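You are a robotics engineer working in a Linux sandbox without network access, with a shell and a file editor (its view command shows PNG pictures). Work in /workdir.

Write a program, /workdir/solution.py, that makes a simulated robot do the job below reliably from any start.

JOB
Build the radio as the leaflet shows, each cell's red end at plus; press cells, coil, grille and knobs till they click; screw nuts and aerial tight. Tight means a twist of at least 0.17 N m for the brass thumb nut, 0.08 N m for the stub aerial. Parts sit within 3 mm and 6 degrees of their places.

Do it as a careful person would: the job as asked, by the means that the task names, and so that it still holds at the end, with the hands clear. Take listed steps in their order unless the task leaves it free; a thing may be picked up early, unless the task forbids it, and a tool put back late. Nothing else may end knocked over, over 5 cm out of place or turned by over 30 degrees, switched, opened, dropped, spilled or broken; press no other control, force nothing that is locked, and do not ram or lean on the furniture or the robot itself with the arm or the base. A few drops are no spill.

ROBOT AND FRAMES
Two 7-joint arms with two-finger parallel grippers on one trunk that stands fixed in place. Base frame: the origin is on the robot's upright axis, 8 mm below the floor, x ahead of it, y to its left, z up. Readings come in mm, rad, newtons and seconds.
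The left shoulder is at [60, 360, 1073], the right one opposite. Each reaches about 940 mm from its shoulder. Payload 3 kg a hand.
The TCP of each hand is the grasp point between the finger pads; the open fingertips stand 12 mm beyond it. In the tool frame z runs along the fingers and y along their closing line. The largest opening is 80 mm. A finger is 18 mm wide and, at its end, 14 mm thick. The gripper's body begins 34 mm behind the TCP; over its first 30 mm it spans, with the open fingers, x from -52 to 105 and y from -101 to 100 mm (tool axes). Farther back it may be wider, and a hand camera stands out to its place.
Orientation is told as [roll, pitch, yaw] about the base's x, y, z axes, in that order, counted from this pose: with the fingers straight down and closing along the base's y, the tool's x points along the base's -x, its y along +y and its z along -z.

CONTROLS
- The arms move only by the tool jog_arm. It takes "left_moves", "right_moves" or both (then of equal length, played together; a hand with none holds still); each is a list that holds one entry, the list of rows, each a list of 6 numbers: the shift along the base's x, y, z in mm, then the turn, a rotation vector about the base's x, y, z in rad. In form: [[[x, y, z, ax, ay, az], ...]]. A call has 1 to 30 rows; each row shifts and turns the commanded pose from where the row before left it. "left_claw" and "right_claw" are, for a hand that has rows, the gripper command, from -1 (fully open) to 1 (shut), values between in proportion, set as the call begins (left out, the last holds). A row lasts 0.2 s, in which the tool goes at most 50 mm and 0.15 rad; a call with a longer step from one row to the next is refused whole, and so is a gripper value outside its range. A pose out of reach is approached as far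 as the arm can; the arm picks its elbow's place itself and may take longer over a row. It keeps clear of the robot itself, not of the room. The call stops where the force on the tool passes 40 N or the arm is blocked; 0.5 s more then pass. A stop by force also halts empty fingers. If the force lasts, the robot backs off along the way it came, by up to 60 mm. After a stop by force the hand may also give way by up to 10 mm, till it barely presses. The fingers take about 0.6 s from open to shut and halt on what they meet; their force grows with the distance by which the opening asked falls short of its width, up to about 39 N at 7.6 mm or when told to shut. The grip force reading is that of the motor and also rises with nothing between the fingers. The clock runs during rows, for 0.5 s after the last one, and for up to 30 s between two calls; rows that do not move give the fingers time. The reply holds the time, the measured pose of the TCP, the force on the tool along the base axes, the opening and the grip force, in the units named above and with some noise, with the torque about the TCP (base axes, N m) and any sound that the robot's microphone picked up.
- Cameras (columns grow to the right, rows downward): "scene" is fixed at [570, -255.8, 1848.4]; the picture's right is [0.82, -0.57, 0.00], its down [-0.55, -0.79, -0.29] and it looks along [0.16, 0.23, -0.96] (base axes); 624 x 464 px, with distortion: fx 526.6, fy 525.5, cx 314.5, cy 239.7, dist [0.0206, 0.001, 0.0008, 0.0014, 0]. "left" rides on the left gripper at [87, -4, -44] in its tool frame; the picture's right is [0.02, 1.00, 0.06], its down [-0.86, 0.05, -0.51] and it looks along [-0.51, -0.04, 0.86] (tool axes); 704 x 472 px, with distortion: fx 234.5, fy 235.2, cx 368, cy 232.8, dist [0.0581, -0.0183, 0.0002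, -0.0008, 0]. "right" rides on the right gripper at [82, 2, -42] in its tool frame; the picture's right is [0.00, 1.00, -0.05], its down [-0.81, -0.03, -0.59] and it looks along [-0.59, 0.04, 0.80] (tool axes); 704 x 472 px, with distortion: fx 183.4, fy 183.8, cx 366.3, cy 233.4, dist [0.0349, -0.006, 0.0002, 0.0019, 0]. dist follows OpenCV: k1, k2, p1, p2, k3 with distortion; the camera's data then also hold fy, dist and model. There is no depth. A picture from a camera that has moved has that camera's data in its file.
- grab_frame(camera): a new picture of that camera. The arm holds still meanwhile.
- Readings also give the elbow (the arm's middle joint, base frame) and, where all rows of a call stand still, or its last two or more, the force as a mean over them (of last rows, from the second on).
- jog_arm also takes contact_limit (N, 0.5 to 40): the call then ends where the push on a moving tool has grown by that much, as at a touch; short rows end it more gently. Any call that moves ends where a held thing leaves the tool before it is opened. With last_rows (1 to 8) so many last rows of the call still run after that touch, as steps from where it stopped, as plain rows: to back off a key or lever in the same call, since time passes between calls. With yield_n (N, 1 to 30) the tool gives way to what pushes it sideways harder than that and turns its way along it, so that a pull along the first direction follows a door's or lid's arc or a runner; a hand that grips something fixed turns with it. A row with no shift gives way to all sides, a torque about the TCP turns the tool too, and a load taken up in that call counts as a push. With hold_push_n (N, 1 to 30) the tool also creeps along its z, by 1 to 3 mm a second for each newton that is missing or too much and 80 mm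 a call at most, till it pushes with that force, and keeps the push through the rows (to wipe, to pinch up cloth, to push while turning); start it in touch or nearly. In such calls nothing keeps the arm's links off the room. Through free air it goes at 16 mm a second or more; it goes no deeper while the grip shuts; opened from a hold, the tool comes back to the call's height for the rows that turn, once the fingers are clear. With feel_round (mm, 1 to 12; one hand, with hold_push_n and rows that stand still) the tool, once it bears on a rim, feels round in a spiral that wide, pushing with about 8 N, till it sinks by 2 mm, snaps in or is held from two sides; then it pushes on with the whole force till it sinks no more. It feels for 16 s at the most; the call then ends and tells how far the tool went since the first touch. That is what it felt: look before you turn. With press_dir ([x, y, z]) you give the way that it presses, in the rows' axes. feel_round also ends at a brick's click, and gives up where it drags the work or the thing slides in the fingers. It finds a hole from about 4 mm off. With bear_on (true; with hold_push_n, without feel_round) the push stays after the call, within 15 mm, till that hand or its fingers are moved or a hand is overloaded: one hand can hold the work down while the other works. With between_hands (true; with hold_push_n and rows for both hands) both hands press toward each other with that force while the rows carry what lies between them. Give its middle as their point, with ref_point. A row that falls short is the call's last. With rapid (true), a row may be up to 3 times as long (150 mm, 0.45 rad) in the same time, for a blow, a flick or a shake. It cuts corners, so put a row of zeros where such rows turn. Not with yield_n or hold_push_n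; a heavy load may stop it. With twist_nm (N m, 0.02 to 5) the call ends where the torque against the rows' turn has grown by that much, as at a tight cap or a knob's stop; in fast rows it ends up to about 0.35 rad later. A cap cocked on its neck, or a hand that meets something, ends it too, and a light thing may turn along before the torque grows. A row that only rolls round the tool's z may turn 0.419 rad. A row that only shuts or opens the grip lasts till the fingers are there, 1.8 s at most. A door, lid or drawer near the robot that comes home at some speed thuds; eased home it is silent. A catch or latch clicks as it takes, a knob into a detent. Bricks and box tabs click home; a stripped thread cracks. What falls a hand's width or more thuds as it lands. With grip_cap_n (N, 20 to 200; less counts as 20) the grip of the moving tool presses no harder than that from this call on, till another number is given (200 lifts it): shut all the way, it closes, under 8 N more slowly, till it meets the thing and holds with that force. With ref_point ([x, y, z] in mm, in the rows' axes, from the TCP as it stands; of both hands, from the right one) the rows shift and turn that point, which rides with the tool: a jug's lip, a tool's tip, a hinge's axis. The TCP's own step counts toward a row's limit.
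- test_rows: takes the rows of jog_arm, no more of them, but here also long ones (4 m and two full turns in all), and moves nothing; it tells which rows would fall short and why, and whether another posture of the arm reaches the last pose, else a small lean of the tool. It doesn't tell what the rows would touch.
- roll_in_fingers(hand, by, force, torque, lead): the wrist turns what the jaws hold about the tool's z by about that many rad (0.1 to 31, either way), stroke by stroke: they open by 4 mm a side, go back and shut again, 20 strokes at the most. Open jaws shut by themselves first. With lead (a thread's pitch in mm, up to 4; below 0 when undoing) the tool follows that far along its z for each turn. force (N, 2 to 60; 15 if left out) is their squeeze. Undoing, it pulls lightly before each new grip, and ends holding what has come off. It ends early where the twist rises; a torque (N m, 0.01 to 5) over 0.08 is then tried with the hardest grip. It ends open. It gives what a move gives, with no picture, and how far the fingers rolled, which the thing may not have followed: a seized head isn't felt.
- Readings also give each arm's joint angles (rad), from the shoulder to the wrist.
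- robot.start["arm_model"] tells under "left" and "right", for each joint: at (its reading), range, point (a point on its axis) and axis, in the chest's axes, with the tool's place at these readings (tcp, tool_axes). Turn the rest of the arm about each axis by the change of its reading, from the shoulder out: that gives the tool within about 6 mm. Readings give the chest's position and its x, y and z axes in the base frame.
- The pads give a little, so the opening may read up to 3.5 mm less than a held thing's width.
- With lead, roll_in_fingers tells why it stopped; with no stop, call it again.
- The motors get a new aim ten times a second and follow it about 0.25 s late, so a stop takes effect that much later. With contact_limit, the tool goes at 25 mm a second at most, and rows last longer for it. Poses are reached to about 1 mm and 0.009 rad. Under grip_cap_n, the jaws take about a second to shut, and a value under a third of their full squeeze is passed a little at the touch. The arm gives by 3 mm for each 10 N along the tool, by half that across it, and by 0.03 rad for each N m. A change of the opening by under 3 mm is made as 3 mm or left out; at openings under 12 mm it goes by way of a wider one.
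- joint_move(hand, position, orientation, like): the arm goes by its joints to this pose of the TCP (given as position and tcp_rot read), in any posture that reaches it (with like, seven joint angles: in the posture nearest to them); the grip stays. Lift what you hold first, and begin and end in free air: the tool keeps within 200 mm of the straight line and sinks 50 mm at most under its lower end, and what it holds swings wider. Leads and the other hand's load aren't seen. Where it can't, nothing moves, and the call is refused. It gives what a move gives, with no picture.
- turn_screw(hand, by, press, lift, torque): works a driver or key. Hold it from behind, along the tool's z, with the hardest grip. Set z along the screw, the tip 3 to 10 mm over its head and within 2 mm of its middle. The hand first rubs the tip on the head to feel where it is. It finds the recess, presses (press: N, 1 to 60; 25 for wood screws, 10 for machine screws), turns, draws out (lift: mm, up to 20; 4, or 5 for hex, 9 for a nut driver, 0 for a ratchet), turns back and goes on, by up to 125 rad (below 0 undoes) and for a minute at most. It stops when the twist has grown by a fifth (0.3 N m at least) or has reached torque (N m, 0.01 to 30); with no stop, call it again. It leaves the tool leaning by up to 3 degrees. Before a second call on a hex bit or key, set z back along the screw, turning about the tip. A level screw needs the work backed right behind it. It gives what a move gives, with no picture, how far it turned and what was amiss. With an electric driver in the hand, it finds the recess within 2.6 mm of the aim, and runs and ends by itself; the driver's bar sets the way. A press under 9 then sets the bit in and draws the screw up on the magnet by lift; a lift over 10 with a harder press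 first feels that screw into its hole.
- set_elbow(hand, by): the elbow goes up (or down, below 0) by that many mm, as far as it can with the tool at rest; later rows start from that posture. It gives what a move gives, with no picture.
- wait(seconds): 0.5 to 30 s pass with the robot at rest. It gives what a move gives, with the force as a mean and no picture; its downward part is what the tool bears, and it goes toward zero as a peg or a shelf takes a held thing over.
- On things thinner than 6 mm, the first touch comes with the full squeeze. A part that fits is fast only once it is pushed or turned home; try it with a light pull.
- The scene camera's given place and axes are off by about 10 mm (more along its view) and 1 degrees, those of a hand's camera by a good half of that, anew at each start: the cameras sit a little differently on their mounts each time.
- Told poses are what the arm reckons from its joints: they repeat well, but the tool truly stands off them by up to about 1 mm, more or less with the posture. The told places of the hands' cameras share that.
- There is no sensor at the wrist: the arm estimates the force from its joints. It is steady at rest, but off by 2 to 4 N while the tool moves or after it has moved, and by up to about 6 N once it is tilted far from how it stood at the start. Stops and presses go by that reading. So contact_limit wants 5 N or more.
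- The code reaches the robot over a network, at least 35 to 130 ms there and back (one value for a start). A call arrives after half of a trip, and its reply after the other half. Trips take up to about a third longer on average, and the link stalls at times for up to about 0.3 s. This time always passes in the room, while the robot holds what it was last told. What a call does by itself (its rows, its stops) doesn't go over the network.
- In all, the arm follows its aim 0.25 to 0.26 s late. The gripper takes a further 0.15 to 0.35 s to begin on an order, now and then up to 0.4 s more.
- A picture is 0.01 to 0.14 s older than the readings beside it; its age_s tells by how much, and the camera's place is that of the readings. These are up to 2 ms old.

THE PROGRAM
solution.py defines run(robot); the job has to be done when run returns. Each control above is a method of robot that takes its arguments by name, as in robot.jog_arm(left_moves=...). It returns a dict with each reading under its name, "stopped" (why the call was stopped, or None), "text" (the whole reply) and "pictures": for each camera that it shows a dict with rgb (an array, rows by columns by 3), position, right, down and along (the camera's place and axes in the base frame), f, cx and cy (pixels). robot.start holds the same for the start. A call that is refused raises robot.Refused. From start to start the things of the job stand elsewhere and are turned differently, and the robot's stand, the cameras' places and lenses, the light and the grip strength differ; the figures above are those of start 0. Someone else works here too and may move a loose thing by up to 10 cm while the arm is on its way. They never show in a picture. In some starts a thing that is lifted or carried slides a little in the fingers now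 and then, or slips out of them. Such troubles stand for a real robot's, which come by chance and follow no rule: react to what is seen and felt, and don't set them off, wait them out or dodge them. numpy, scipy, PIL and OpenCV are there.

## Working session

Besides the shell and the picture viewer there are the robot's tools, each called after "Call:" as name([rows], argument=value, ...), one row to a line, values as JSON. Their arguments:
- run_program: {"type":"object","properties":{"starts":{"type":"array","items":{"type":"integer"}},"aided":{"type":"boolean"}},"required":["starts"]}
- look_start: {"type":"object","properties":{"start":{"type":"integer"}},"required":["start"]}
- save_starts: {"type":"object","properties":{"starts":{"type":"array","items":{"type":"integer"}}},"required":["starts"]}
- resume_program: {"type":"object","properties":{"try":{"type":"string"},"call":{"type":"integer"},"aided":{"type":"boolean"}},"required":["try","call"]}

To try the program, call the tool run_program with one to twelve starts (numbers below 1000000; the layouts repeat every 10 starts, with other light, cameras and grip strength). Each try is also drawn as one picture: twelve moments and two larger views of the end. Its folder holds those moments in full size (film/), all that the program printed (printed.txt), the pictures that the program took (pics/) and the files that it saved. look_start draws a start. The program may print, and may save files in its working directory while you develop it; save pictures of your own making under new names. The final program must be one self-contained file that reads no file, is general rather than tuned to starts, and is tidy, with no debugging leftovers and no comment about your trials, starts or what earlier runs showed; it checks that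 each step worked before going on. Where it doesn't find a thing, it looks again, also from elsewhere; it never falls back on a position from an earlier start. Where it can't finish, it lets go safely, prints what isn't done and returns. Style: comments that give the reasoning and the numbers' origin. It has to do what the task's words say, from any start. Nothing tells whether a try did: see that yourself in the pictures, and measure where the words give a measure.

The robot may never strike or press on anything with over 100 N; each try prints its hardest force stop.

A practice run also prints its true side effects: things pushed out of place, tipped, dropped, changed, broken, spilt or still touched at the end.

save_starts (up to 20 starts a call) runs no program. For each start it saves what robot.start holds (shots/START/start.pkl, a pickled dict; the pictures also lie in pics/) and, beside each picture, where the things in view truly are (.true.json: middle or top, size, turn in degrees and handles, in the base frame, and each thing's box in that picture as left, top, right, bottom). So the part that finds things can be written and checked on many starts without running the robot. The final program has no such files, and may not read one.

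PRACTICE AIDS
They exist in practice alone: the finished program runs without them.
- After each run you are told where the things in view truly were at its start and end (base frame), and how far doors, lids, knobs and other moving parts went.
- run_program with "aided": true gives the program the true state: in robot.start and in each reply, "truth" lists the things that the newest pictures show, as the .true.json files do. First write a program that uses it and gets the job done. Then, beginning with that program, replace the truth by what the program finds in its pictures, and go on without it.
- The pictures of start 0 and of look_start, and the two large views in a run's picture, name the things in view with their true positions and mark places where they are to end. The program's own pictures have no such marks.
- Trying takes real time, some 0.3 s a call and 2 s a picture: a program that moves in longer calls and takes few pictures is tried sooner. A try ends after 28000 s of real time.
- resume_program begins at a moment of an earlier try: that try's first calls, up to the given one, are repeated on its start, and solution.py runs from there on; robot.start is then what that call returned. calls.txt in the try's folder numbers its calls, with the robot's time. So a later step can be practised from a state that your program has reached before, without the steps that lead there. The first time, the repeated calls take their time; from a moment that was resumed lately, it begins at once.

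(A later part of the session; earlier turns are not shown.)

Call:
run_program(starts=[1605])

```text
start 1605: the program ran to its end; ended at 103 s after 40 calls; force stops 0; side effects: none; picture: runs/046_start1605/film.png
truly, at the start (base frame, mm): radio back shell middle [729.0, -70.0, 753.0], turned -87.0 degrees; red choke middle [726.0, -253.0, 739.0], turned 141.0 degrees; round radio speaker middle [869.0, 49.0, 740.0], turned -84.0 degrees; blue radio board middle [758.0, 221.0, 750.0], turned -44.0 degrees; green radio board middle [841.0, 244.0, 750.0], turned -95.0 degrees; radio front shell middle [922.0, -328.0, 747.0], turned -80.0 degrees; copper aerial coil middle [607.0, -324.0, 733.0], turned 15.0 degrees; purple laptop cell middle [604.0, 183.0, 734.0], turned -126.0 degrees; purple laptop cell middle [670.0, 212.0, 734.0], turned -83.0 degrees; brass thumb nut middle [587.0, -151.0, 733.0], turned -96.0 degrees; brass thumb nut middle [636.0, 87.0, 733.0], turned -105.0 degrees; black speaker grille middle [890.0, 154.0, 733.0], turned -93.0 degrees; red radio knob middle [742.0, 89.0, 734.0], turned -52.0 degrees; white radio knob middle [643.0, -219.0, 734.0], turned -110.0 degrees; stub aerial middle [739.0, -405.0, 760.0], turned -95.0 degrees; teal block battery middle [697.0, -521.0, 749.0], turned -53.0 degrees
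truly, at the end (base frame, mm): radio back shell middle [729.0, -70.0, 753.0], turned -87.0 degrees; red choke middle [726.0, -253.0, 739.0], turned 141.0 degrees; round radio speaker middle [869.0, 49.0, 740.0], turned -84.0 degrees; blue radio board middle [758.0, 221.0, 750.0], turned -44.0 degrees; green radio board middle [841.0, 244.0, 750.0], turned -95.0 degrees; radio front shell middle [922.0, -328.0, 747.0], turned -80.0 degrees; copper aerial coil middle [607.0, -324.0, 733.0], turned 15.0 degrees; purple laptop cell middle [604.0, 183.0, 734.0], turned -126.0 degrees; purple laptop cell middle [670.0, 212.0, 734.0], turned -83.0 degrees; brass thumb nut middle [587.0, -151.0, 733.0], turned -96.0 degrees; brass thumb nut middle [636.0, 87.0, 733.0], turned -105.0 degrees; black speaker grille middle [890.0, 154.0, 733.0], turned -93.0 degrees; red radio knob middle [742.0, 89.0, 734.0], turned -52.0 degrees; white radio knob middle [643.0, -219.0, 734.0], turned -110.0 degrees; stub aerial middle [739.0, -405.0, 760.0], turned -95.0 degrees; round silver motor middle [626.0, -680.0, 752.0], turned -82.0 degrees
l came j3 0.11 j5 -0.36 j6 1.61 lobe -25; elbow j3 0.11 j5 -0.36 j6 1.61 lobe -25; off 142.6 down j3 0.18 j5 -0.53 j6 0.12 lobe -22; 0.5 None left hand out of reach, approached as far as the arm can: row 1
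l came j3 -0.13 j5 -0.64 j6 -0.20 lobe -33; elbow j3 -0.12 j5 -0.65 j6 -0.19 lobe -35; off 0.5 down j3 -0.22 j5 -0.60 j6 -0.28 lobe -35; 0.3 None 
l came j3 0.02 j5 -0.33 j6 -0.05 lobe -20; elbow j3 0.02 j5 -0.33 j6 -0.05 lobe -20; off 2.0 down j3 0.00 j5 -0.33 j6 -0.09 lobe -22; 2.6 None 
l came j3 -0.17 j5 -0.26 j6 -0.38 lobe -22; elbow j3 -0.17 j5 -0.26 j6 -0.38 lobe -23; off 2.3 down j3 -0.20 j5 -0.23 j6 -0.45 lobe -24; 2.6 None 
l came j3 -0.04 j5 0.28 j6 -0.04 lobe +20; elbow j3 -0.04 j5 0.28 j6 -0.04 lobe +20; off 2.3 down j3 -0.00 j5 0.11 j6 -0.11 lobe +7; 1.6 None 
l came j3 0.01 j5 0.01 j6 -0.30 lobe +1; elbow j3 0.01 j5 0.01 j6 -0.30 lobe +1; off 2.3 down j3 0.00 j5 -0.01 j6 -0.38 lobe +0; 1.8 None 
r came j3 0.35 j5 -1.00 j6 0.15 lobe -34; elbow j3 0.07 j5 -0.28 j6 0.04 lobe -15; off 0.5 down j3 0.04 j5 -0.29 j6 -0.02 lobe -16; 0.9 None right hand out of reach, approached as far as the arm can: row 1
r came j3 -0.12 j5 -0.35 j6 -0.26 lobe -24; elbow j3 -0.12 j5 -0.35 j6 -0.26 lobe -24; off 1.1 down j3 -0.17 j5 -0.34 j6 -0.34 lobe -25; 1.7 None 
[40] Not fitted: coil, cell, cell, choke, speaker, green board, blue board, front, nut, nut, grille, red knob, white knob, aerial
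```

```bash
cd /workdir && ls && cat build.sh && wc -l src/*.py
```

```text
__pycache__
ba0.py
build.sh
cal008.pkl
cal1.py
cal20020.pkl
chk.py
col008.pkl
col022.pkl
col1.py
col2.py
col3.py
col4.py
det1.py
det2.py
det3.py
det4.py
devlib.py
devrun.py
ed.py
eng.py
ex1.py
ex10.py
ex2.py
ex3.py
ex4.py
ex5.py
ex6.py
ex7.py
ex8.py
ex9.py
ex_base.py
f.sh
find1.py
find2.py
find_base.pkl
finds.py
flip0.py
flip1.py
flip2.py
flip3.py
geo1.py
geo2.py
geo3.py
geo4.py
glance1.py
ins1.py
lay.py
lay2.py
lobe1.py
margins.py
mc1.py
met1.py
mont.py
multi.py
pics
plan_view.py
planv.py
qstat.py
res.sh
runs
seat1.py
shift1.py
shots
show.py
slips.py
solution.py
src
src_023
src_028
src_ctx3
src_ctx4
src_ctx5
src_ctx6
src_ctx7
src_ctx8
src_ctx9
stable1.py
start0
stray1.py
t.py
t2.py
t3.py
tum1.py
tum2.py
tumcache.pkl
unused.py
v
#!/bin/bash
# build.sh [extra files]: concatenates the sources into solution.py
cd /workdir; cat src/p*.py "$@" > solution.py; python3 -m py_compile solution.py
   227 src/p1_geom.py
   111 src/p2_models.py
   513 src/p3_vision.py
   207 src/p4_motion.py
   257 src/p5_bench.py
   540 src/p6_hands.py
   289 src/p7_job.py
   289 src/p8_build.py
  2433 total
```

```bash
cd /workdir && cat src/p6_hands.py
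```

```text
# ---------------------------------------------------------------- handling

PARKED = {hand: tool_pose((600, 600 * side, 980), 0) for hand, side in SIDE.items()}
OTHER = {"left": "right", "right": "left"}
ALL_ROUND = np.arange(24) * np.pi / 12
LENGTHWISE, CROSSWISE = (0, np.pi), (np.pi / 2, -np.pi / 2)
TIP = 12.0  # the fingertips stand this far beyond the TCP
PLAY = 12.0  # the fingers come down this much wider than the part
# How each part is held to be fitted: (the TCP in the part's frame, headings, the part's width).
# The heights keep the fingertips off the bench and the seat, and the hand's body, 34 mm behind
# the TCP, over the posts, the shafts and the aerial.
BOARD_GRIP = [((0, 0, 23), LENGTHWISE + CROSSWISE, 18)]
GRIPS = {
    "coil": [((0, 0, 6.5), LENGTHWISE, 15.3)],
    "cell": [((0, 0, 5.5), LENGTHWISE, 17.3)],
    "choke": [((x, 0, 26), LENGTHWISE, 24) for x in (-4, 4)] + [((0, 0, 26), CROSSWISE, 28)],
    "speaker": [((0, 0, 28), ALL_ROUND, 56)],
    "blue board": BOARD_GRIP,
    "green board": BOARD_GRIP,
    "front": [((0, 20, 42), LENGTHWISE, 24)],
    "nut": [((0, 0, 15), ALL_ROUND, 25)],
    "grille": [((0, 0, 19), ALL_ROUND, 56)],
    "red knob": [((0, 0, 16), ALL_ROUND, 24)],
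    "white knob": [((0, 0, 16), ALL_ROUND, 32)],
    "aerial": [((0, 0, 44), ALL_ROUND, 11.5)],
}
# Where a part can be pinched to move it, however it lies: (the point between the pads, headings, width).
BOARD_PINCH = [((0, 0, 17), LENGTHWISE + CROSSWISE, 18), ((0, 0, 35), ALL_ROUND, 6), ((0, 0, 43), ALL_ROUND, 6)]
PINCHES = {
    "coil": [((x, 0, 0), LENGTHWISE, 15.3) for x in range(-16, 17, 8)] + [((0, 0, 0), CROSSWISE, 52)],
    "cell": [((x, 0, 0), LENGTHWISE, 17.3) for x in range(-24, 25, 8)] + [((0, 0, 0), CROSSWISE, 65)],
    "choke": [way for side in (-7, 0, 7) for z in (6, 13, 19)
              for way in (((side, 0, z), LENGTHWISE, 24), ((0, side, z), CROSSWISE, 28))],
    "speaker": [((0, 0, 24), ALL_ROUND, 56), ((0, 0, 7), ALL_ROUND, 27)],
    "blue board": BOARD_PINCH,
    "green board": BOARD_PINCH,
    "front": [((0, 20, 38), LENGTHWISE, 24)],
    "nut": [((0, 0, z), ALL_ROUND, 25) for z in (8, 12)],
    "grille": [((0, 0, 10), ALL_ROUND, 56)],
    "red knob": [((0, 0, z), ALL_ROUND, 23.5) for z in (7, 13)],
    "white knob": [((0, 0, z), ALL_ROUND, 31.5) for z in (7, 13)],
    "aerial": [((0, 0, 34), ALL_ROUND, 11.5), ((0, 0, 52), ALL_ROUND, 11.5)],
}
# Leaning outward by 0.8 rad, the fingers reach 90 mm further. Beyond 1 rad the wrist meets the bench.
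STEEPEST = 1.01
HEAD_DOWN = 2.3  # tilted further than this, a part can't be stood up by leaning one hand
# Costs that outweigh all others: for a grip that doesn't hold a part square, and for one
# that has failed before or has less than about 1.3 mm of room.
ROUGH, RISKY = 50, 100
# Views of a place from all round: (turn from the arm's bearing, lean, mm back, mm up).
ALL_ROUND_VIEWS = ((0, 0.5, 60, 115), (1.3, -0.1, 0, 130), (-1.3, -0.1, 0, 130), (-2.7, -0.35, -10, 130))

# The camera's line of sight to what lies just under the fingers, in the tool frame.
SIGHT = [Solid(frame((19, 0, -6), (0, 2.3, 0)), (6, 6), 90, True, None, "")]

# local: the tool in the part's frame; stance: how the part is to lie when it is put down.
UPRIGHT = np.eye(4)
Grip = collections.namedtuple("Grip", "hand local width play stance", defaults=[PLAY, UPRIGHT])


def grips_for(hand, ways, leans=(0,)):
    return [Grip(hand, tool_pose(point, heading, lean), width)
            for point, headings, width in ways for heading in headings for lean in leans]


def fitting_grips(kind):
    return [grip for hand in SIDE for grip in grips_for(hand, GRIPS[kind])]


def square_pinches(thing):
    """Yields the grips, with their costs, that hold a thing as it lies and can stand it more nearly upright."""
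    head_down = tilt_of(thing.pose) > HEAD_DOWN
    for point, headings, width in PINCHES[thing.kind]:
        for grip in grips_for(None, [(point, headings, width)], np.arange(-31, 32) * 0.1):
            slope = abs((thing.pose @ grip.local)[2, 1])
            if slope < (0.2 if headings is ALL_ROUND else 0.6):  # a round part always offers a level closing line
                # The hand should stand about along the part's upright: from its top, or from its foot if that is up.
                askew = abs(wrap(lean_of(grip.local) + np.pi * head_down) + 0.2)
                yield grip, (3 * slope + 6 * max(0, askew - (0.2 if head_down else 0.7))
                             + length(point - thing.outline.middle) / 15 + (abs(width - GRIPS[thing.kind][0][2]) > 5))


def rough_pinches(thing):
    """The same for grips across a thing in any direction. It may turn as the fingers shut."""
    skin, stance = apply(thing.pose, skin_of(thing.kind)), frame(-thing.place) @ thing.pose
    points = [apply(thing.pose, point) for point, _, _ in PINCHES[thing.kind] if thing.kind not in SQUAT]
    for point, heading, lean in itertools.product([skin.mean(0)] + points, ALL_ROUND, np.arange(-3, 4) * 0.3):
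        tool = tool_pose(point, heading, lean)
        x, y, z = apply(inv(tool), skin).T
        across = y[(np.abs(x) < 9) & (np.abs(z) < TIP)]  # what lies between the pads
        if np.ptp(across) < 72:
            tool = tool @ frame((0, (across.min() + across.max()) / 2, 0))
            yield (Grip(None, inv(thing.pose) @ tool, np.ptp(across), stance=stance),
                   ROUGH + np.ptp(across) / 10 + length(point - skin.mean(0)) / 15)


@functools.cache
def hand_corners(opening):
    return np.vstack([solid.corners(12) for solid in whole_hand(opening)])


def swept(tool, cloud):
    """The cloud, drawn out along the way by which the fingers come to this pose."""
    way, offsets = (withdrawn(tool, 1) - tool)[:3, 3], cloud - tool[:3, 3]
    near = cloud[(length(offsets) < 70) & (offsets[:, 2] > -20)]
    return np.vstack([cloud] + [near[near[:, 2] - depth > tool[2, 3] - 20] - depth * way for depth in range(4, 60, 4)])


def slide_of(kind):
    """How far a part may slide down between the fingers without leaving them."""
    return max(14, OUTLINES[kind].height - 35)


def cheapest(options, cost):
    """The option of the least cost and that cost; None if all are infinite."""
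    costs = [cost(option) for option in options]
    return (options[int(np.argmin(costs))], min(costs)) if min(costs, default=np.inf) < np.inf else (None, np.inf)


class Hands:
    """What the hands can do with a thing."""

    def __init__(self, robot):
        self.arms = Arms(robot)
        self.bench = Bench(self.arms)
        self.held = {hand: None for hand in SIDE}
        self.stance = {hand: UPRIGHT for hand in SIDE}
        self.slipped = {hand: False for hand in SIDE}
        self.home = {}  # for each kind, where such a part last stood on the bench
        self.misses = []  # poses in which the fingers got no hold

    # ---- choosing poses

    def room(self, hand, tool, opening, cloud):
        """How far the hand stays from the cloud and, counted fivefold, from the bench."""
        over_bench = apply(tool, hand_corners(round(opening)))[:, 2].min() - self.bench.level
        room = clearance(whole_hand(opening), tool, cloud, min(12, 5 * over_bench)) if over_bench > 0 else 0
        if room > 0 and tool[2, 2] > -0.95:  # a leaning hand brings the wrist's housing down
            wrist = wrist_of(hand, tool)
            for middle in wrist + SIDE[hand] * np.outer(WRIST_SPAN, unit(np.cross(wrist - tool[:3, 3], tool[:3, 2]))):
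                room = min(room, length(cloud - middle).min(initial=middle[2] - self.bench.level) - WRIST_RADIUS)
        return room

    def cost(self, hand, tool, opening, cloud, stretch=EASY_STRETCH):
        """How awkward a pose is; infinite where it can't be taken."""
        room = self.room(hand, tool, opening, cloud) if in_reach(hand, tool, stretch) else 0
        if room < 0.1:
            return np.inf
        crowded = 10 - clearance(whole_hand(opening), tool, self.bench.clutter, 10)
        return (12 / (room + 0.5) + 0.3 * crowded + max(0, stretch_of(hand, tool) - 690) / 8
                + 0.1 * twist_of(hand, tool) ** 2)

    def taking_cost(self, grip, pose, cloud, stretch=EASY_STRETCH):
        """The same for a grip, which also needs a free way in, and is the better for a free view."""
        tool, opening = pose @ grip.local, min(grip.width + grip.play, 80)
        if self.cost(grip.hand, tool, opening, cloud, stretch) == np.inf:
            return np.inf
        # Turned half round, the hand puts its fingers in the same places.
        missed = sum(length(tool[:3, 3] - miss[:3, 3]) < 8 and np.abs(np.diag(inv(tool) @ miss)).min() > 0.94
                     for miss in self.misses)
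        return (self.cost(grip.hand, tool, opening, swept(tool, cloud), stretch)
                + 0.8 * (clearance(SIGHT, tool, cloud, 1) < 0) + 6 * missed)

    # ---- getting about

    def go(self, hand, *goals, **options):
        stop = self.arms.move(hand, *goals, **options)
        if stop and "left the tool" in stop:
            self.slipped[hand] = True
        if stop:
            raise Trouble(f"the {hand} arm was stopped: {stop}")

    def is_clear(self, hand, tool, cloud):
        """Whether the hand and its load may pass here. The arm lags, and a load may slide down."""
        load = self.held[hand]
        if self.room(hand, tool, self.arms.opening(hand), cloud) < 10:
            return False
        return not load or all(clearance(load.solids, pose, cloud, 14) >= 14 and
                               heights_of(load.kind, pose).min() > self.bench.level + 14
                               for pose in (raised(tool @ load.local, -slid) for slid in {0, slide_of(load.kind) - 14}))

    def travel(self, hand, goal):
        """Goes to goal over everything, and no higher than that takes, so that a slip does little harm."""
        self.park(OTHER[hand], goal)
        arms, cloud = self.arms, np.vstack([self.bench.cloud(self.held[hand]), self.bench.clutter])
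        start = arms.aim[hand]
        if length(goal[:2, 3] - start[:2, 3]) < 6 and length(turn_between(start, goal)) < 0.1:
            return self.go(hand, goal)
        path, heights = [start] + path_between(hand, start, goal, 12, 0.1, arms.twist(hand)), []
        for pose in path:
            lift = next((lift for lift in range(0, 200, 8) if self.is_clear(hand, raised(pose, lift), cloud)), 200)
            heights.append(pose[2, 3] + lift)
        # Rising begins and sinking ends 36 mm wide of what is in the way, at a slope of 1 at most.
        steps = np.abs(np.arange(len(path))[:, None] - np.arange(len(path)))
        lifts = np.array(heights) - [pose[2, 3] for pose in path]
        heights = np.where(lifts > 0, heights - 12 * np.maximum(steps - 3, 0), 0).max(1)
        path = [within_reach(hand, raised(pose, max(0, height - pose[2, 3])), FULL_STRETCH)
                for pose, height in zip(path, heights)]
        for leg in (path[:1], path[2:-1:2] + path[-1:], [goal]):
            if length(leg[-1][:3, 3] - arms.aim[hand][:3, 3]) > 0.5 or len(leg) > 1:
                self.go(hand, *leg, swing=0.145)

    def park(self, hand, unless=None):
        """Takes the hand out of the way; with unless, only if the other isn't on its way to park."""
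        if unless is not PARKED[OTHER[hand]] and length(self.arms.aim[hand][:3, 3] - PARKED[hand][:3, 3]) > 20:
            self.travel(hand, PARKED[hand])

    def look_from(self, hand, tool):
        self.travel(hand, within_reach(hand, tool))
        return self.bench.look(hand)

    def look_round(self, hand, place, higher=0):
        views = []
        for turn, lean, back, up in ALL_ROUND_VIEWS:
            heading = bearing(hand, place) + SIDE[hand] * turn
            tool = within_reach(hand, tool_pose(apply(flat(*place, heading), (-back, 0, up + higher)), heading, lean))
            while clearance(whole_hand(80), tool, self.bench.clutter) < 15:
                tool = frame((-10, 0, 10)) @ tool
            views.append(self.look_from(hand, tool))
        return views

    def inspect(self, kind, place):
        """Looks from all round for a part near this place, at any tilt. Returns its pose and the fit's quality."""
        hand = min(SIDE, key=lambda hand: length(place - SHOULDER[hand]))
        views = self.look_round(hand, place, max(25, OUTLINES[kind].height - 20))  # it may stand on the radio
        fits, shunned = [], []
        # Something else of its colour may draw all the guesses, so the next ones keep away from there.
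        while len(fits) < 2 and not any(quality > BEYOND_DOUBT for _, quality in fits):
            guesses = tumbled_poses(views, kind, place, self.bench.cloud(), shunned)
            fits.append(self.bench.best_tumbled(views, kind, guesses))
            shunned.append(apply(guesses[0], OUTLINES[kind].middle))
        return max(fits, key=lambda fit: fit[1])

    def find_at(self, kind, places):
        """Looks for a missing part at one place after the other, until there is no doubt."""
        bench, thing, best = self.bench, None, SURE
        for place in places:
            pose, quality = self.inspect(kind, place)
            if quality > best and bench.over_bench(pose[None, :3, 3])[0]:
                thing, best = Thing(kind, pose), quality
            if best > BEYOND_DOUBT:
                break
        if thing:
            if not bench.is_tumbled(thing):
                thing.put(flat(*thing.place, yaw_of(thing.pose)))
            bench.things.append(thing)
            bench.found_again(thing)

    def rise(self, hand, height):
        self.go(hand, within_reach(hand, raised(self.arms.aim[hand], height), FULL_STRETCH), step=20)

    def lower(self, hand, depth, step=1.5):
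        """Goes straight down by depth or till it touches. Returns whether it touched."""
        stop = self.arms.move(hand, raised(self.arms.aim[hand], -depth), step=step, contact_limit=6)
        if stop and "the force on the tool" not in stop:
            raise Trouble(f"the {hand} arm was stopped: {stop}")
        return bool(stop)

    def push(self, hand, force, rows=6, **options):
        """Presses straight down with this force for a few still rows."""
        return self.arms.jog(hand, [self.arms.aim[hand]] * rows, hold_push_n=force, press_dir=[0, 0, -1], **options)

    def drag(self, hand, shift, step):
        """Sets the fingertips on what lies just under them and draws it along. Returns how far they went."""
        if not self.lower(hand, 14):
            raise Trouble("the fingertips found nothing under them")
        start = self.arms.aim[hand]
        self.go(hand, frame(shift) @ start, step=step, hold_push_n=6, press_dir=[0, 0, -1])
        return np.r_[self.arms.pose(hand)[:2, 3] - start[:2, 3], 0]

    # ---- taking and leaving

    def approach(self, thing, grip):
        """Measures the thing from close by, ending with the fingers just over it."""
        arms, bench, hand = self.arms, self.bench, grip.hand
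        tips = apply(thing.pose @ grip.local, hand_corners(round(grip.width)))[:, 2].min()
< truncated lines 279-287 >
...kin)[1].sum():
                views.append(view)
                if not bench.refit([view], thing, reach):
                    self.lose(thing)
        bench.refit(views, thing, 0)
        bench.check_side(views, thing)

    def lose(self, thing):
        if thing.kind != "back":
            self.bench.strike_off(thing)
        raise Trouble(f"the {thing.kind} isn't where it was")

    def pinch(self, thing, grip):
        """Brings the fingers down round the thing and shuts them."""
        arms, hand = self.arms, grip.hand
        self.approach(thing, grip)
        goal = thing.pose @ grip.local
        self.misses.append(goal)
        arms.set_opening(hand, grip.width + grip.play)
        self.go(hand, within_reach(hand, withdrawn(goal, arms.aim[hand][2, 3] - goal[2, 3]), FULL_STRETCH))
        # A touch within 3.5 mm of the goal is the bench, whose height is known to about 1 mm.
        if arms.move(hand, goal, step=4, contact_limit=7) and arms.pose(hand)[2, 3] > goal[2, 3] + 3.5:
            raise Trouble(f"the fingers met something on the way down to the {thing.kind}")
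        arms.settle(hand, raised(goal, max(0, arms.aim[hand][2, 3] - goal[2, 3])), 0.7)
        self.shut(thing, grip)
        self.misses.pop()

    def shut(self, thing, grip):
        held = self.arms.set_opening(grip.hand, 0)
        # The pads give, so the opening reads up to 3.5 mm less than the width.
        if not max(grip.width - 4 if grip.stance is UPRIGHT else 2, 1) < held < grip.width + 2:
            self.arms.set_opening(grip.hand, max(grip.width, held) + grip.play)
            raise Trouble(f"the fingers shut to {held} mm on the {thing.kind}")

    def take(self, thing, grip):
        self.pinch(thing, grip)
        if not self.bench.is_tumbled(thing):
            self.home[thing.kind] = thing.pose
        self.carry(thing, grip)

    def carry(self, thing, grip):
        """Notes that the thing rides on the hand, whose fingers have brought it to their middle and square to them."""
        local = inv(grip.local)
        local[[0, 2], 3] = (inv(self.arms.pose(grip.hand)) @ thing.pose)[[0, 2], 3]
        thing.local, thing.carrier = local, functools.partial(self.arms.pose, grip.hand)
        self.held[grip.hand], self.stance[grip.hand], self.slipped[grip.hand] = thing, grip.stance, False

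    def grip_of(self, hand):
        return Grip(hand, inv(self.held[hand].local), self.arms.opening(hand), stance=self.stance[hand])

    def has_slipped(self, hand):
        """Whether the thing was felt to leave the fingers, or they have shut on nothing."""
        return self.slipped[hand] or self.arms.opening(hand) < 2

    def check_hold(self, hand, view):
        """Measures how the thing sits in the fingers, where it may have slid down."""
        thing, level = self.held[hand], flat(*view.tool[:3, 3], heading_of(view.tool))
        if self.has_slipped(hand):
            raise Trouble(f"the {thing.kind} has slipped out of the fingers")
        # (mm slid, ranges, spreads): it sits as taken, has slid, or has slid and swung; a tall part can slide far.
        accounts = [(0, (), (0.4, 0.3, 0.4, 0.01, 0.002, 0.005)),
                    (5, (1.5, 0, 7), (0.5, 0.3, 5, 0.01, 0.002, 0.01)),
                    (4, (4, 0, 7, 0, 0, 0.25), (4, 0.5, 5, 0.02, 0.01, 0.2))]
        accounts += [(22, (1.5, 0, 12), accounts[1][2])] * (slide_of(thing.kind) > 14)
        fits = [fit_model([view], thing.solids, raised(thing.pose, -slid), ranges, spreads, thing, level)
                for slid, ranges, spreads in accounts]
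        # The simplest account of the picture wins unless another fits clearly better.
        pose, _ = fits[int(np.argmax([support - 0.04 * min(i, 2) for i, (_, support) in enumerate(fits)]))]
        thing.put(pose, thing.carrier)

    def release(self, hand, play, carrier=None):
        thing, pose = self.held[hand], self.held[hand].pose
        self.arms.set_opening(hand, self.arms.opening(hand) + play)
        self.held[hand] = None
        thing.put(pose, carrier)

    def leaving(self, kind, grip, place):
        """The pose nearest to its stance that a grip can leave a part in, at most 3 mm over the bench."""
        wanted = place @ grip.stance @ grip.local
        for lean in np.linspace(np.clip(lean_of(wanted), -STEEPEST, STEEPEST), 0, 15):
            tool = tool_pose(wanted[:3, 3], heading_of(wanted), lean)
            pose = tool @ inv(grip.local)
            foot = heights_of(kind, pose).min()
            drop = max(0, foot + 1.5 - apply(tool, hand_corners(round(grip.width)))[:, 2].min())
            if drop < 3:
                break
        return raised(pose, self.bench.level - foot + drop)

    def set_down(self, hand, pose):
        """Stands the held thing on the bench."""
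        thing = self.held[hand]

        def goal():
            return self.leaving(thing.kind, self.grip_of(hand), pose) @ inv(thing.local)

        self.travel(hand, raised(goal(), slide_of(thing.kind) + 2))
        self.check_hold(hand, self.bench.look(hand))
        self.go(hand, raised(goal(), 8))
        self.lower(hand, 10, 2)
        self.release(hand, PLAY)
        tipped = tilt_of(thing.pose) > 0.1 or self.stance[hand] is not UPRIGHT
        thing.put(flat(*thing.place[:2], self.bench.level + REST.get(thing.kind, 0), yaw_of(thing.pose)))
        self.rise(hand, thing.outline.height + 10)
        if tipped:  # it has still had to fall onto its foot, or onto its side
            self.bench.strike_off(thing)
            self.find_at(thing.kind, [self.bench.last_seen[thing.kind]])

    def put_back(self, hand):
        """Stands the held thing where it was taken from, or on a free spot."""
        thing = self.held[hand]
        pose = self.resting_place(thing, self.grip_of(hand), fitting_grips(thing.kind))
        if pose is None:
            raise Trouble(f"there is no room to put the {thing.kind} down")
        self.set_down(hand, pose)

    def turn_over(self, thing, grip):
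        """Passes a thing that was taken foot up to the other hand, which stands it on its foot."""
        arms, giver, taker = self.arms, grip.hand, OTHER[grip.hand]
        # The hands meet nearly level, so high that their bodies clear the tallest part.
        place = np.array([660, 0, self.bench.level + 200])
        upright = tool_pose(place, SIDE[taker] * np.pi / 2)
        facing = frame(place, (1.35 * SIDE[giver], 0, 0)) @ FINGERS_DOWN
        # Of the taker's grips, this one sets the two pairs of fingers crosswise.
        way = max(grips_for(taker, GRIPS[thing.kind]),
                  key=lambda way: (facing @ inv(way.local) @ grip.local)[:3, 1] @ upright[:3, 1])
        self.travel(giver, upright)
        self.check_hold(giver, self.bench.look(giver))
        arms.set_opening(taker, way.width + 16)
        try:
            self.go(giver, facing @ inv(way.local) @ inv(thing.local))
            self.go(taker, thing.pose @ way.local @ frame(-45 * UP))
            view = self.bench.look(taker)
            view.others.append((giver, gripper(round(arms.opening(giver))), arms.pose(giver)))
            pose, quality = examine_tumbled([view], thing.kind, thing.pose, 2, thing)
            if quality < STILL_THERE:
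                raise Trouble(f"the {taker} hand doesn't see the {thing.kind} in the other")
            goal = frame(np.clip(pose[:3, 3] - thing.place, -2, 2)) @ thing.pose @ way.local
            self.go(taker, goal, step=4, contact_limit=8)
            arms.settle(taker, goal, 0.7)
            self.shut(thing, way)
            self.release(giver, 16)
            self.carry(thing, way)
        finally:
            empty = giver if self.held[taker] else taker
            arms.move(empty, arms.aim[empty] @ frame(-50 * UP), PARKED[empty])
            self.go(OTHER[empty], tool_pose(place, heading_of(arms.aim[OTHER[empty]])))
        self.put_back(taker)

    # ---- making room

    def handling_grips(self, thing, pinches):
        """Those of these pinches, shifted a little, that a hand has room for, with their costs."""
        kind, cloud, options, found = thing.kind, self.bench.cloud(), [], []
        for pinch, cost in pinches(thing):
            tool = thing.pose @ pinch.local
            lean = abs(lean_of(tool))
            hands = [hand for hand in SIDE if lean < STEEPEST and in_reach(hand, raised(tool, 10), FULL_STRETCH + 4)]
            # Rising keeps the tips off the ground; 2 mm short of the tips, the pads still hold.
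            for hand, rise, aside in itertools.product(hands, (3, 7, 10), (0, -5, 5)):
                local = inv(thing.pose) @ raised(tool, rise) @ frame((aside, 0, 0))
                if abs((inv(local) @ pinch.local)[0, 3]) < 7.5:
                    options += [(cost + 2 * lean + 0.025 * rise ** 2 + 0.3 * abs(aside) + 1.5 * (play < PLAY),
                                 pinch._replace(hand=hand, local=local, play=play)) for play in (PLAY, 4)]
        middle, enough = apply(thing.pose, thing.outline.middle), collections.Counter()
        near, others = (points[length(points - middle) < 60] for points in (cloud, self.bench.cloud(thing)))
        for cost, grip in sorted(options, key=lambda option: option[0]):
            tool, opening = thing.pose @ grip.local, round(grip.width + grip.play)
            if enough[grip.hand] < 25 and clearance(gripper(opening), tool, near, 1) > 0:
                # Anything else between the pads would be pushed aside or pinched along.
                caught = (np.abs(apply(inv(tool), others)) < (10, opening / 2, TIP)).all(1).any()
                risk = self.taking_cost(grip, thing.pose, cloud, FULL_STRETCH) + 6 * caught
                if risk < np.inf:
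                    righting = grip.stance is UPRIGHT and tilt_of(thing.pose) < HEAD_DOWN
                    tilt = tilt_of(self.leaving(kind, grip, UPRIGHT)) if righting else 0
                    found.append((cost + 8 * tilt + 0.5 * risk + RISKY * (risk > 6.8), grip))
                    enough[grip.hand] += 1 if tilt < 0.4 and risk < 6.8 else 0.1
        return found

    def free_spots(self, thing, keep_out):
        """Places for the thing on the bare bench, the near and roomy ones first."""
        spots = np.array([(x, y, self.bench.level + REST.get(thing.kind, 0))
                          for x in range(480, 860, 15) for y in range(-420, 421, 15)])
        taken = [(other.kind, other.pose) for other in self.bench.things if other is not thing] + list(keep_out)
        room = np.min([gap(kind, pose, spots) for kind, pose in taken] + [self.bench.bare_round(spots)], 0)
        room -= length(thing.outline.size) if not thing.outline.is_round else thing.outline.size[0]
        order = np.argsort(length(spots - thing.place) - 8 * np.minimum(room, 35))
        return spots[order][room[order] > 12]

    def shift(self, thing, later, keep_out=()):
        """Moves a thing to where it can be taken by one of the later grips."""
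        options, tried = self.handling_grips(thing, square_pinches), collections.Counter()
        if all(cost > ROUGH for cost, _ in options):
            options += self.handling_grips(thing, rough_pinches)
        for _, grip in sorted(options, key=lambda option: option[0]):
            if grip.stance is UPRIGHT and tilt_of(thing.pose) > HEAD_DOWN:
                self.take(thing, grip)
                return self.turn_over(thing, grip)
            tried[grip.hand, grip.stance is UPRIGHT] += 1
            if tried[grip.hand, grip.stance is UPRIGHT] < 3:
                pose = self.resting_place(thing, grip, later, keep_out)
                if pose is not None:
                    self.take(thing, grip)
                    return self.set_down(grip.hand, pose)
        try:
            self.nudge(thing)
        finally:
            self.bench.strike_off(thing)  # it has moved or may have been seen wrongly, so it is looked for afresh
        raise Trouble(f"the {thing.kind} couldn't be pinched where it lay")

    def nudge(self, thing):
        """Draws a thing to where it can be pinched, with the shut fingertips on its top."""
        pose, skin, cloud = thing.pose, apply(thing.pose, skin_of(thing.kind)), self.bench.cloud(thing)
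        top, beside = skin[skin[:, 2] > skin[:, 2].max() - 1.5], cloud[cloud[:, 2] > skin[:, 2].min() + 3]
        # Leaning fingers bear with the edge of their tips, 9 mm off their middle.
        touches = [(hand, tool_pose(point, bearing(hand, point) + turn, lean) @ frame((9 * (lean < 0), 0, -TIP)), point)
                   for hand in SIDE for point in 0.25 * top.mean(0) + 0.75 * top[::1 + len(top) // 40]
                   for turn, lean in [(turn, 0) for turn in ALL_ROUND[::2]] + [(np.pi, -0.5), (np.pi, -0.9)]]

        def outlook(shift):
            thing.put(frame(shift) @ pose)
            if min(clearance(thing.solids, frame(share * shift) @ pose, beside) for share in (0.3, 0.6, 1)) < -1:
                return np.inf
            return min((cost for cost, _ in self.handling_grips(thing, square_pinches)), default=np.inf)

        shift, _ = cheapest([apply(flat(0, 0, 0, turn), (way, 0, 0)) for way in (12, 40) for turn in ALL_ROUND[::2]],
                            outlook)
        thing.put(pose)
        touch, _ = cheapest(touches * (shift is not None), lambda touch: length(touch[2] - top.mean(0)) / 3 + sum(
            self.cost(touch[0], frame(share * shift) @ touch[1], 0, cloud, FULL_STRETCH) for share in (0, 0.5, 1)))
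        if touch:
            hand, tool, _ = touch
            self.travel(hand, raised(tool, 30))
            self.arms.set_opening(hand, 0)
            self.go(hand, raised(tool, 7), step=6)
            self.drag(hand, shift, 3)
            self.rise(hand, 60)

    def resting_place(self, thing, grip, later, keep_out=()):
        """A pose on the bench that this grip can leave the thing in, and one of the later grips take it from."""
        cloud, hands = self.bench.cloud(thing), {way.hand for way in later}
        furthest = EASY_STRETCH + 60 * abs(lean_of(grip.stance @ grip.local))
        spots = [spot for spot in self.free_spots(thing, keep_out)
                 if any(in_reach(hand, tool_pose(spot, 0), EASY_STRETCH - 12) for hand in hands)
                 and stretch_of(grip.hand, tool_pose(spot, 0)) < furthest]
        yaw = heading_of(thing.pose @ grip.local) - heading_of(grip.stance @ grip.local)
        poses = [flat(*spot, yaw + turn) for spot in spots[:60] for turn in (0, 0.8, -0.8, 1.6, -1.6)]
        if self.bench.is_tumbled(thing) and thing.kind in self.home and not keep_out:
            poses.insert(0, self.home[thing.kind])
        for pose in poses:
            left = self.leaving(thing.kind, grip, pose)
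            if (clearance(thing.solids, left, cloud) > 3 and self.taking_cost(grip._replace(play=PLAY), left, cloud) < 5
                    and any(self.taking_cost(way, pose, cloud) < 3.5 for way in later[::1 + len(later) // 12])):
                return pose
        return None
```

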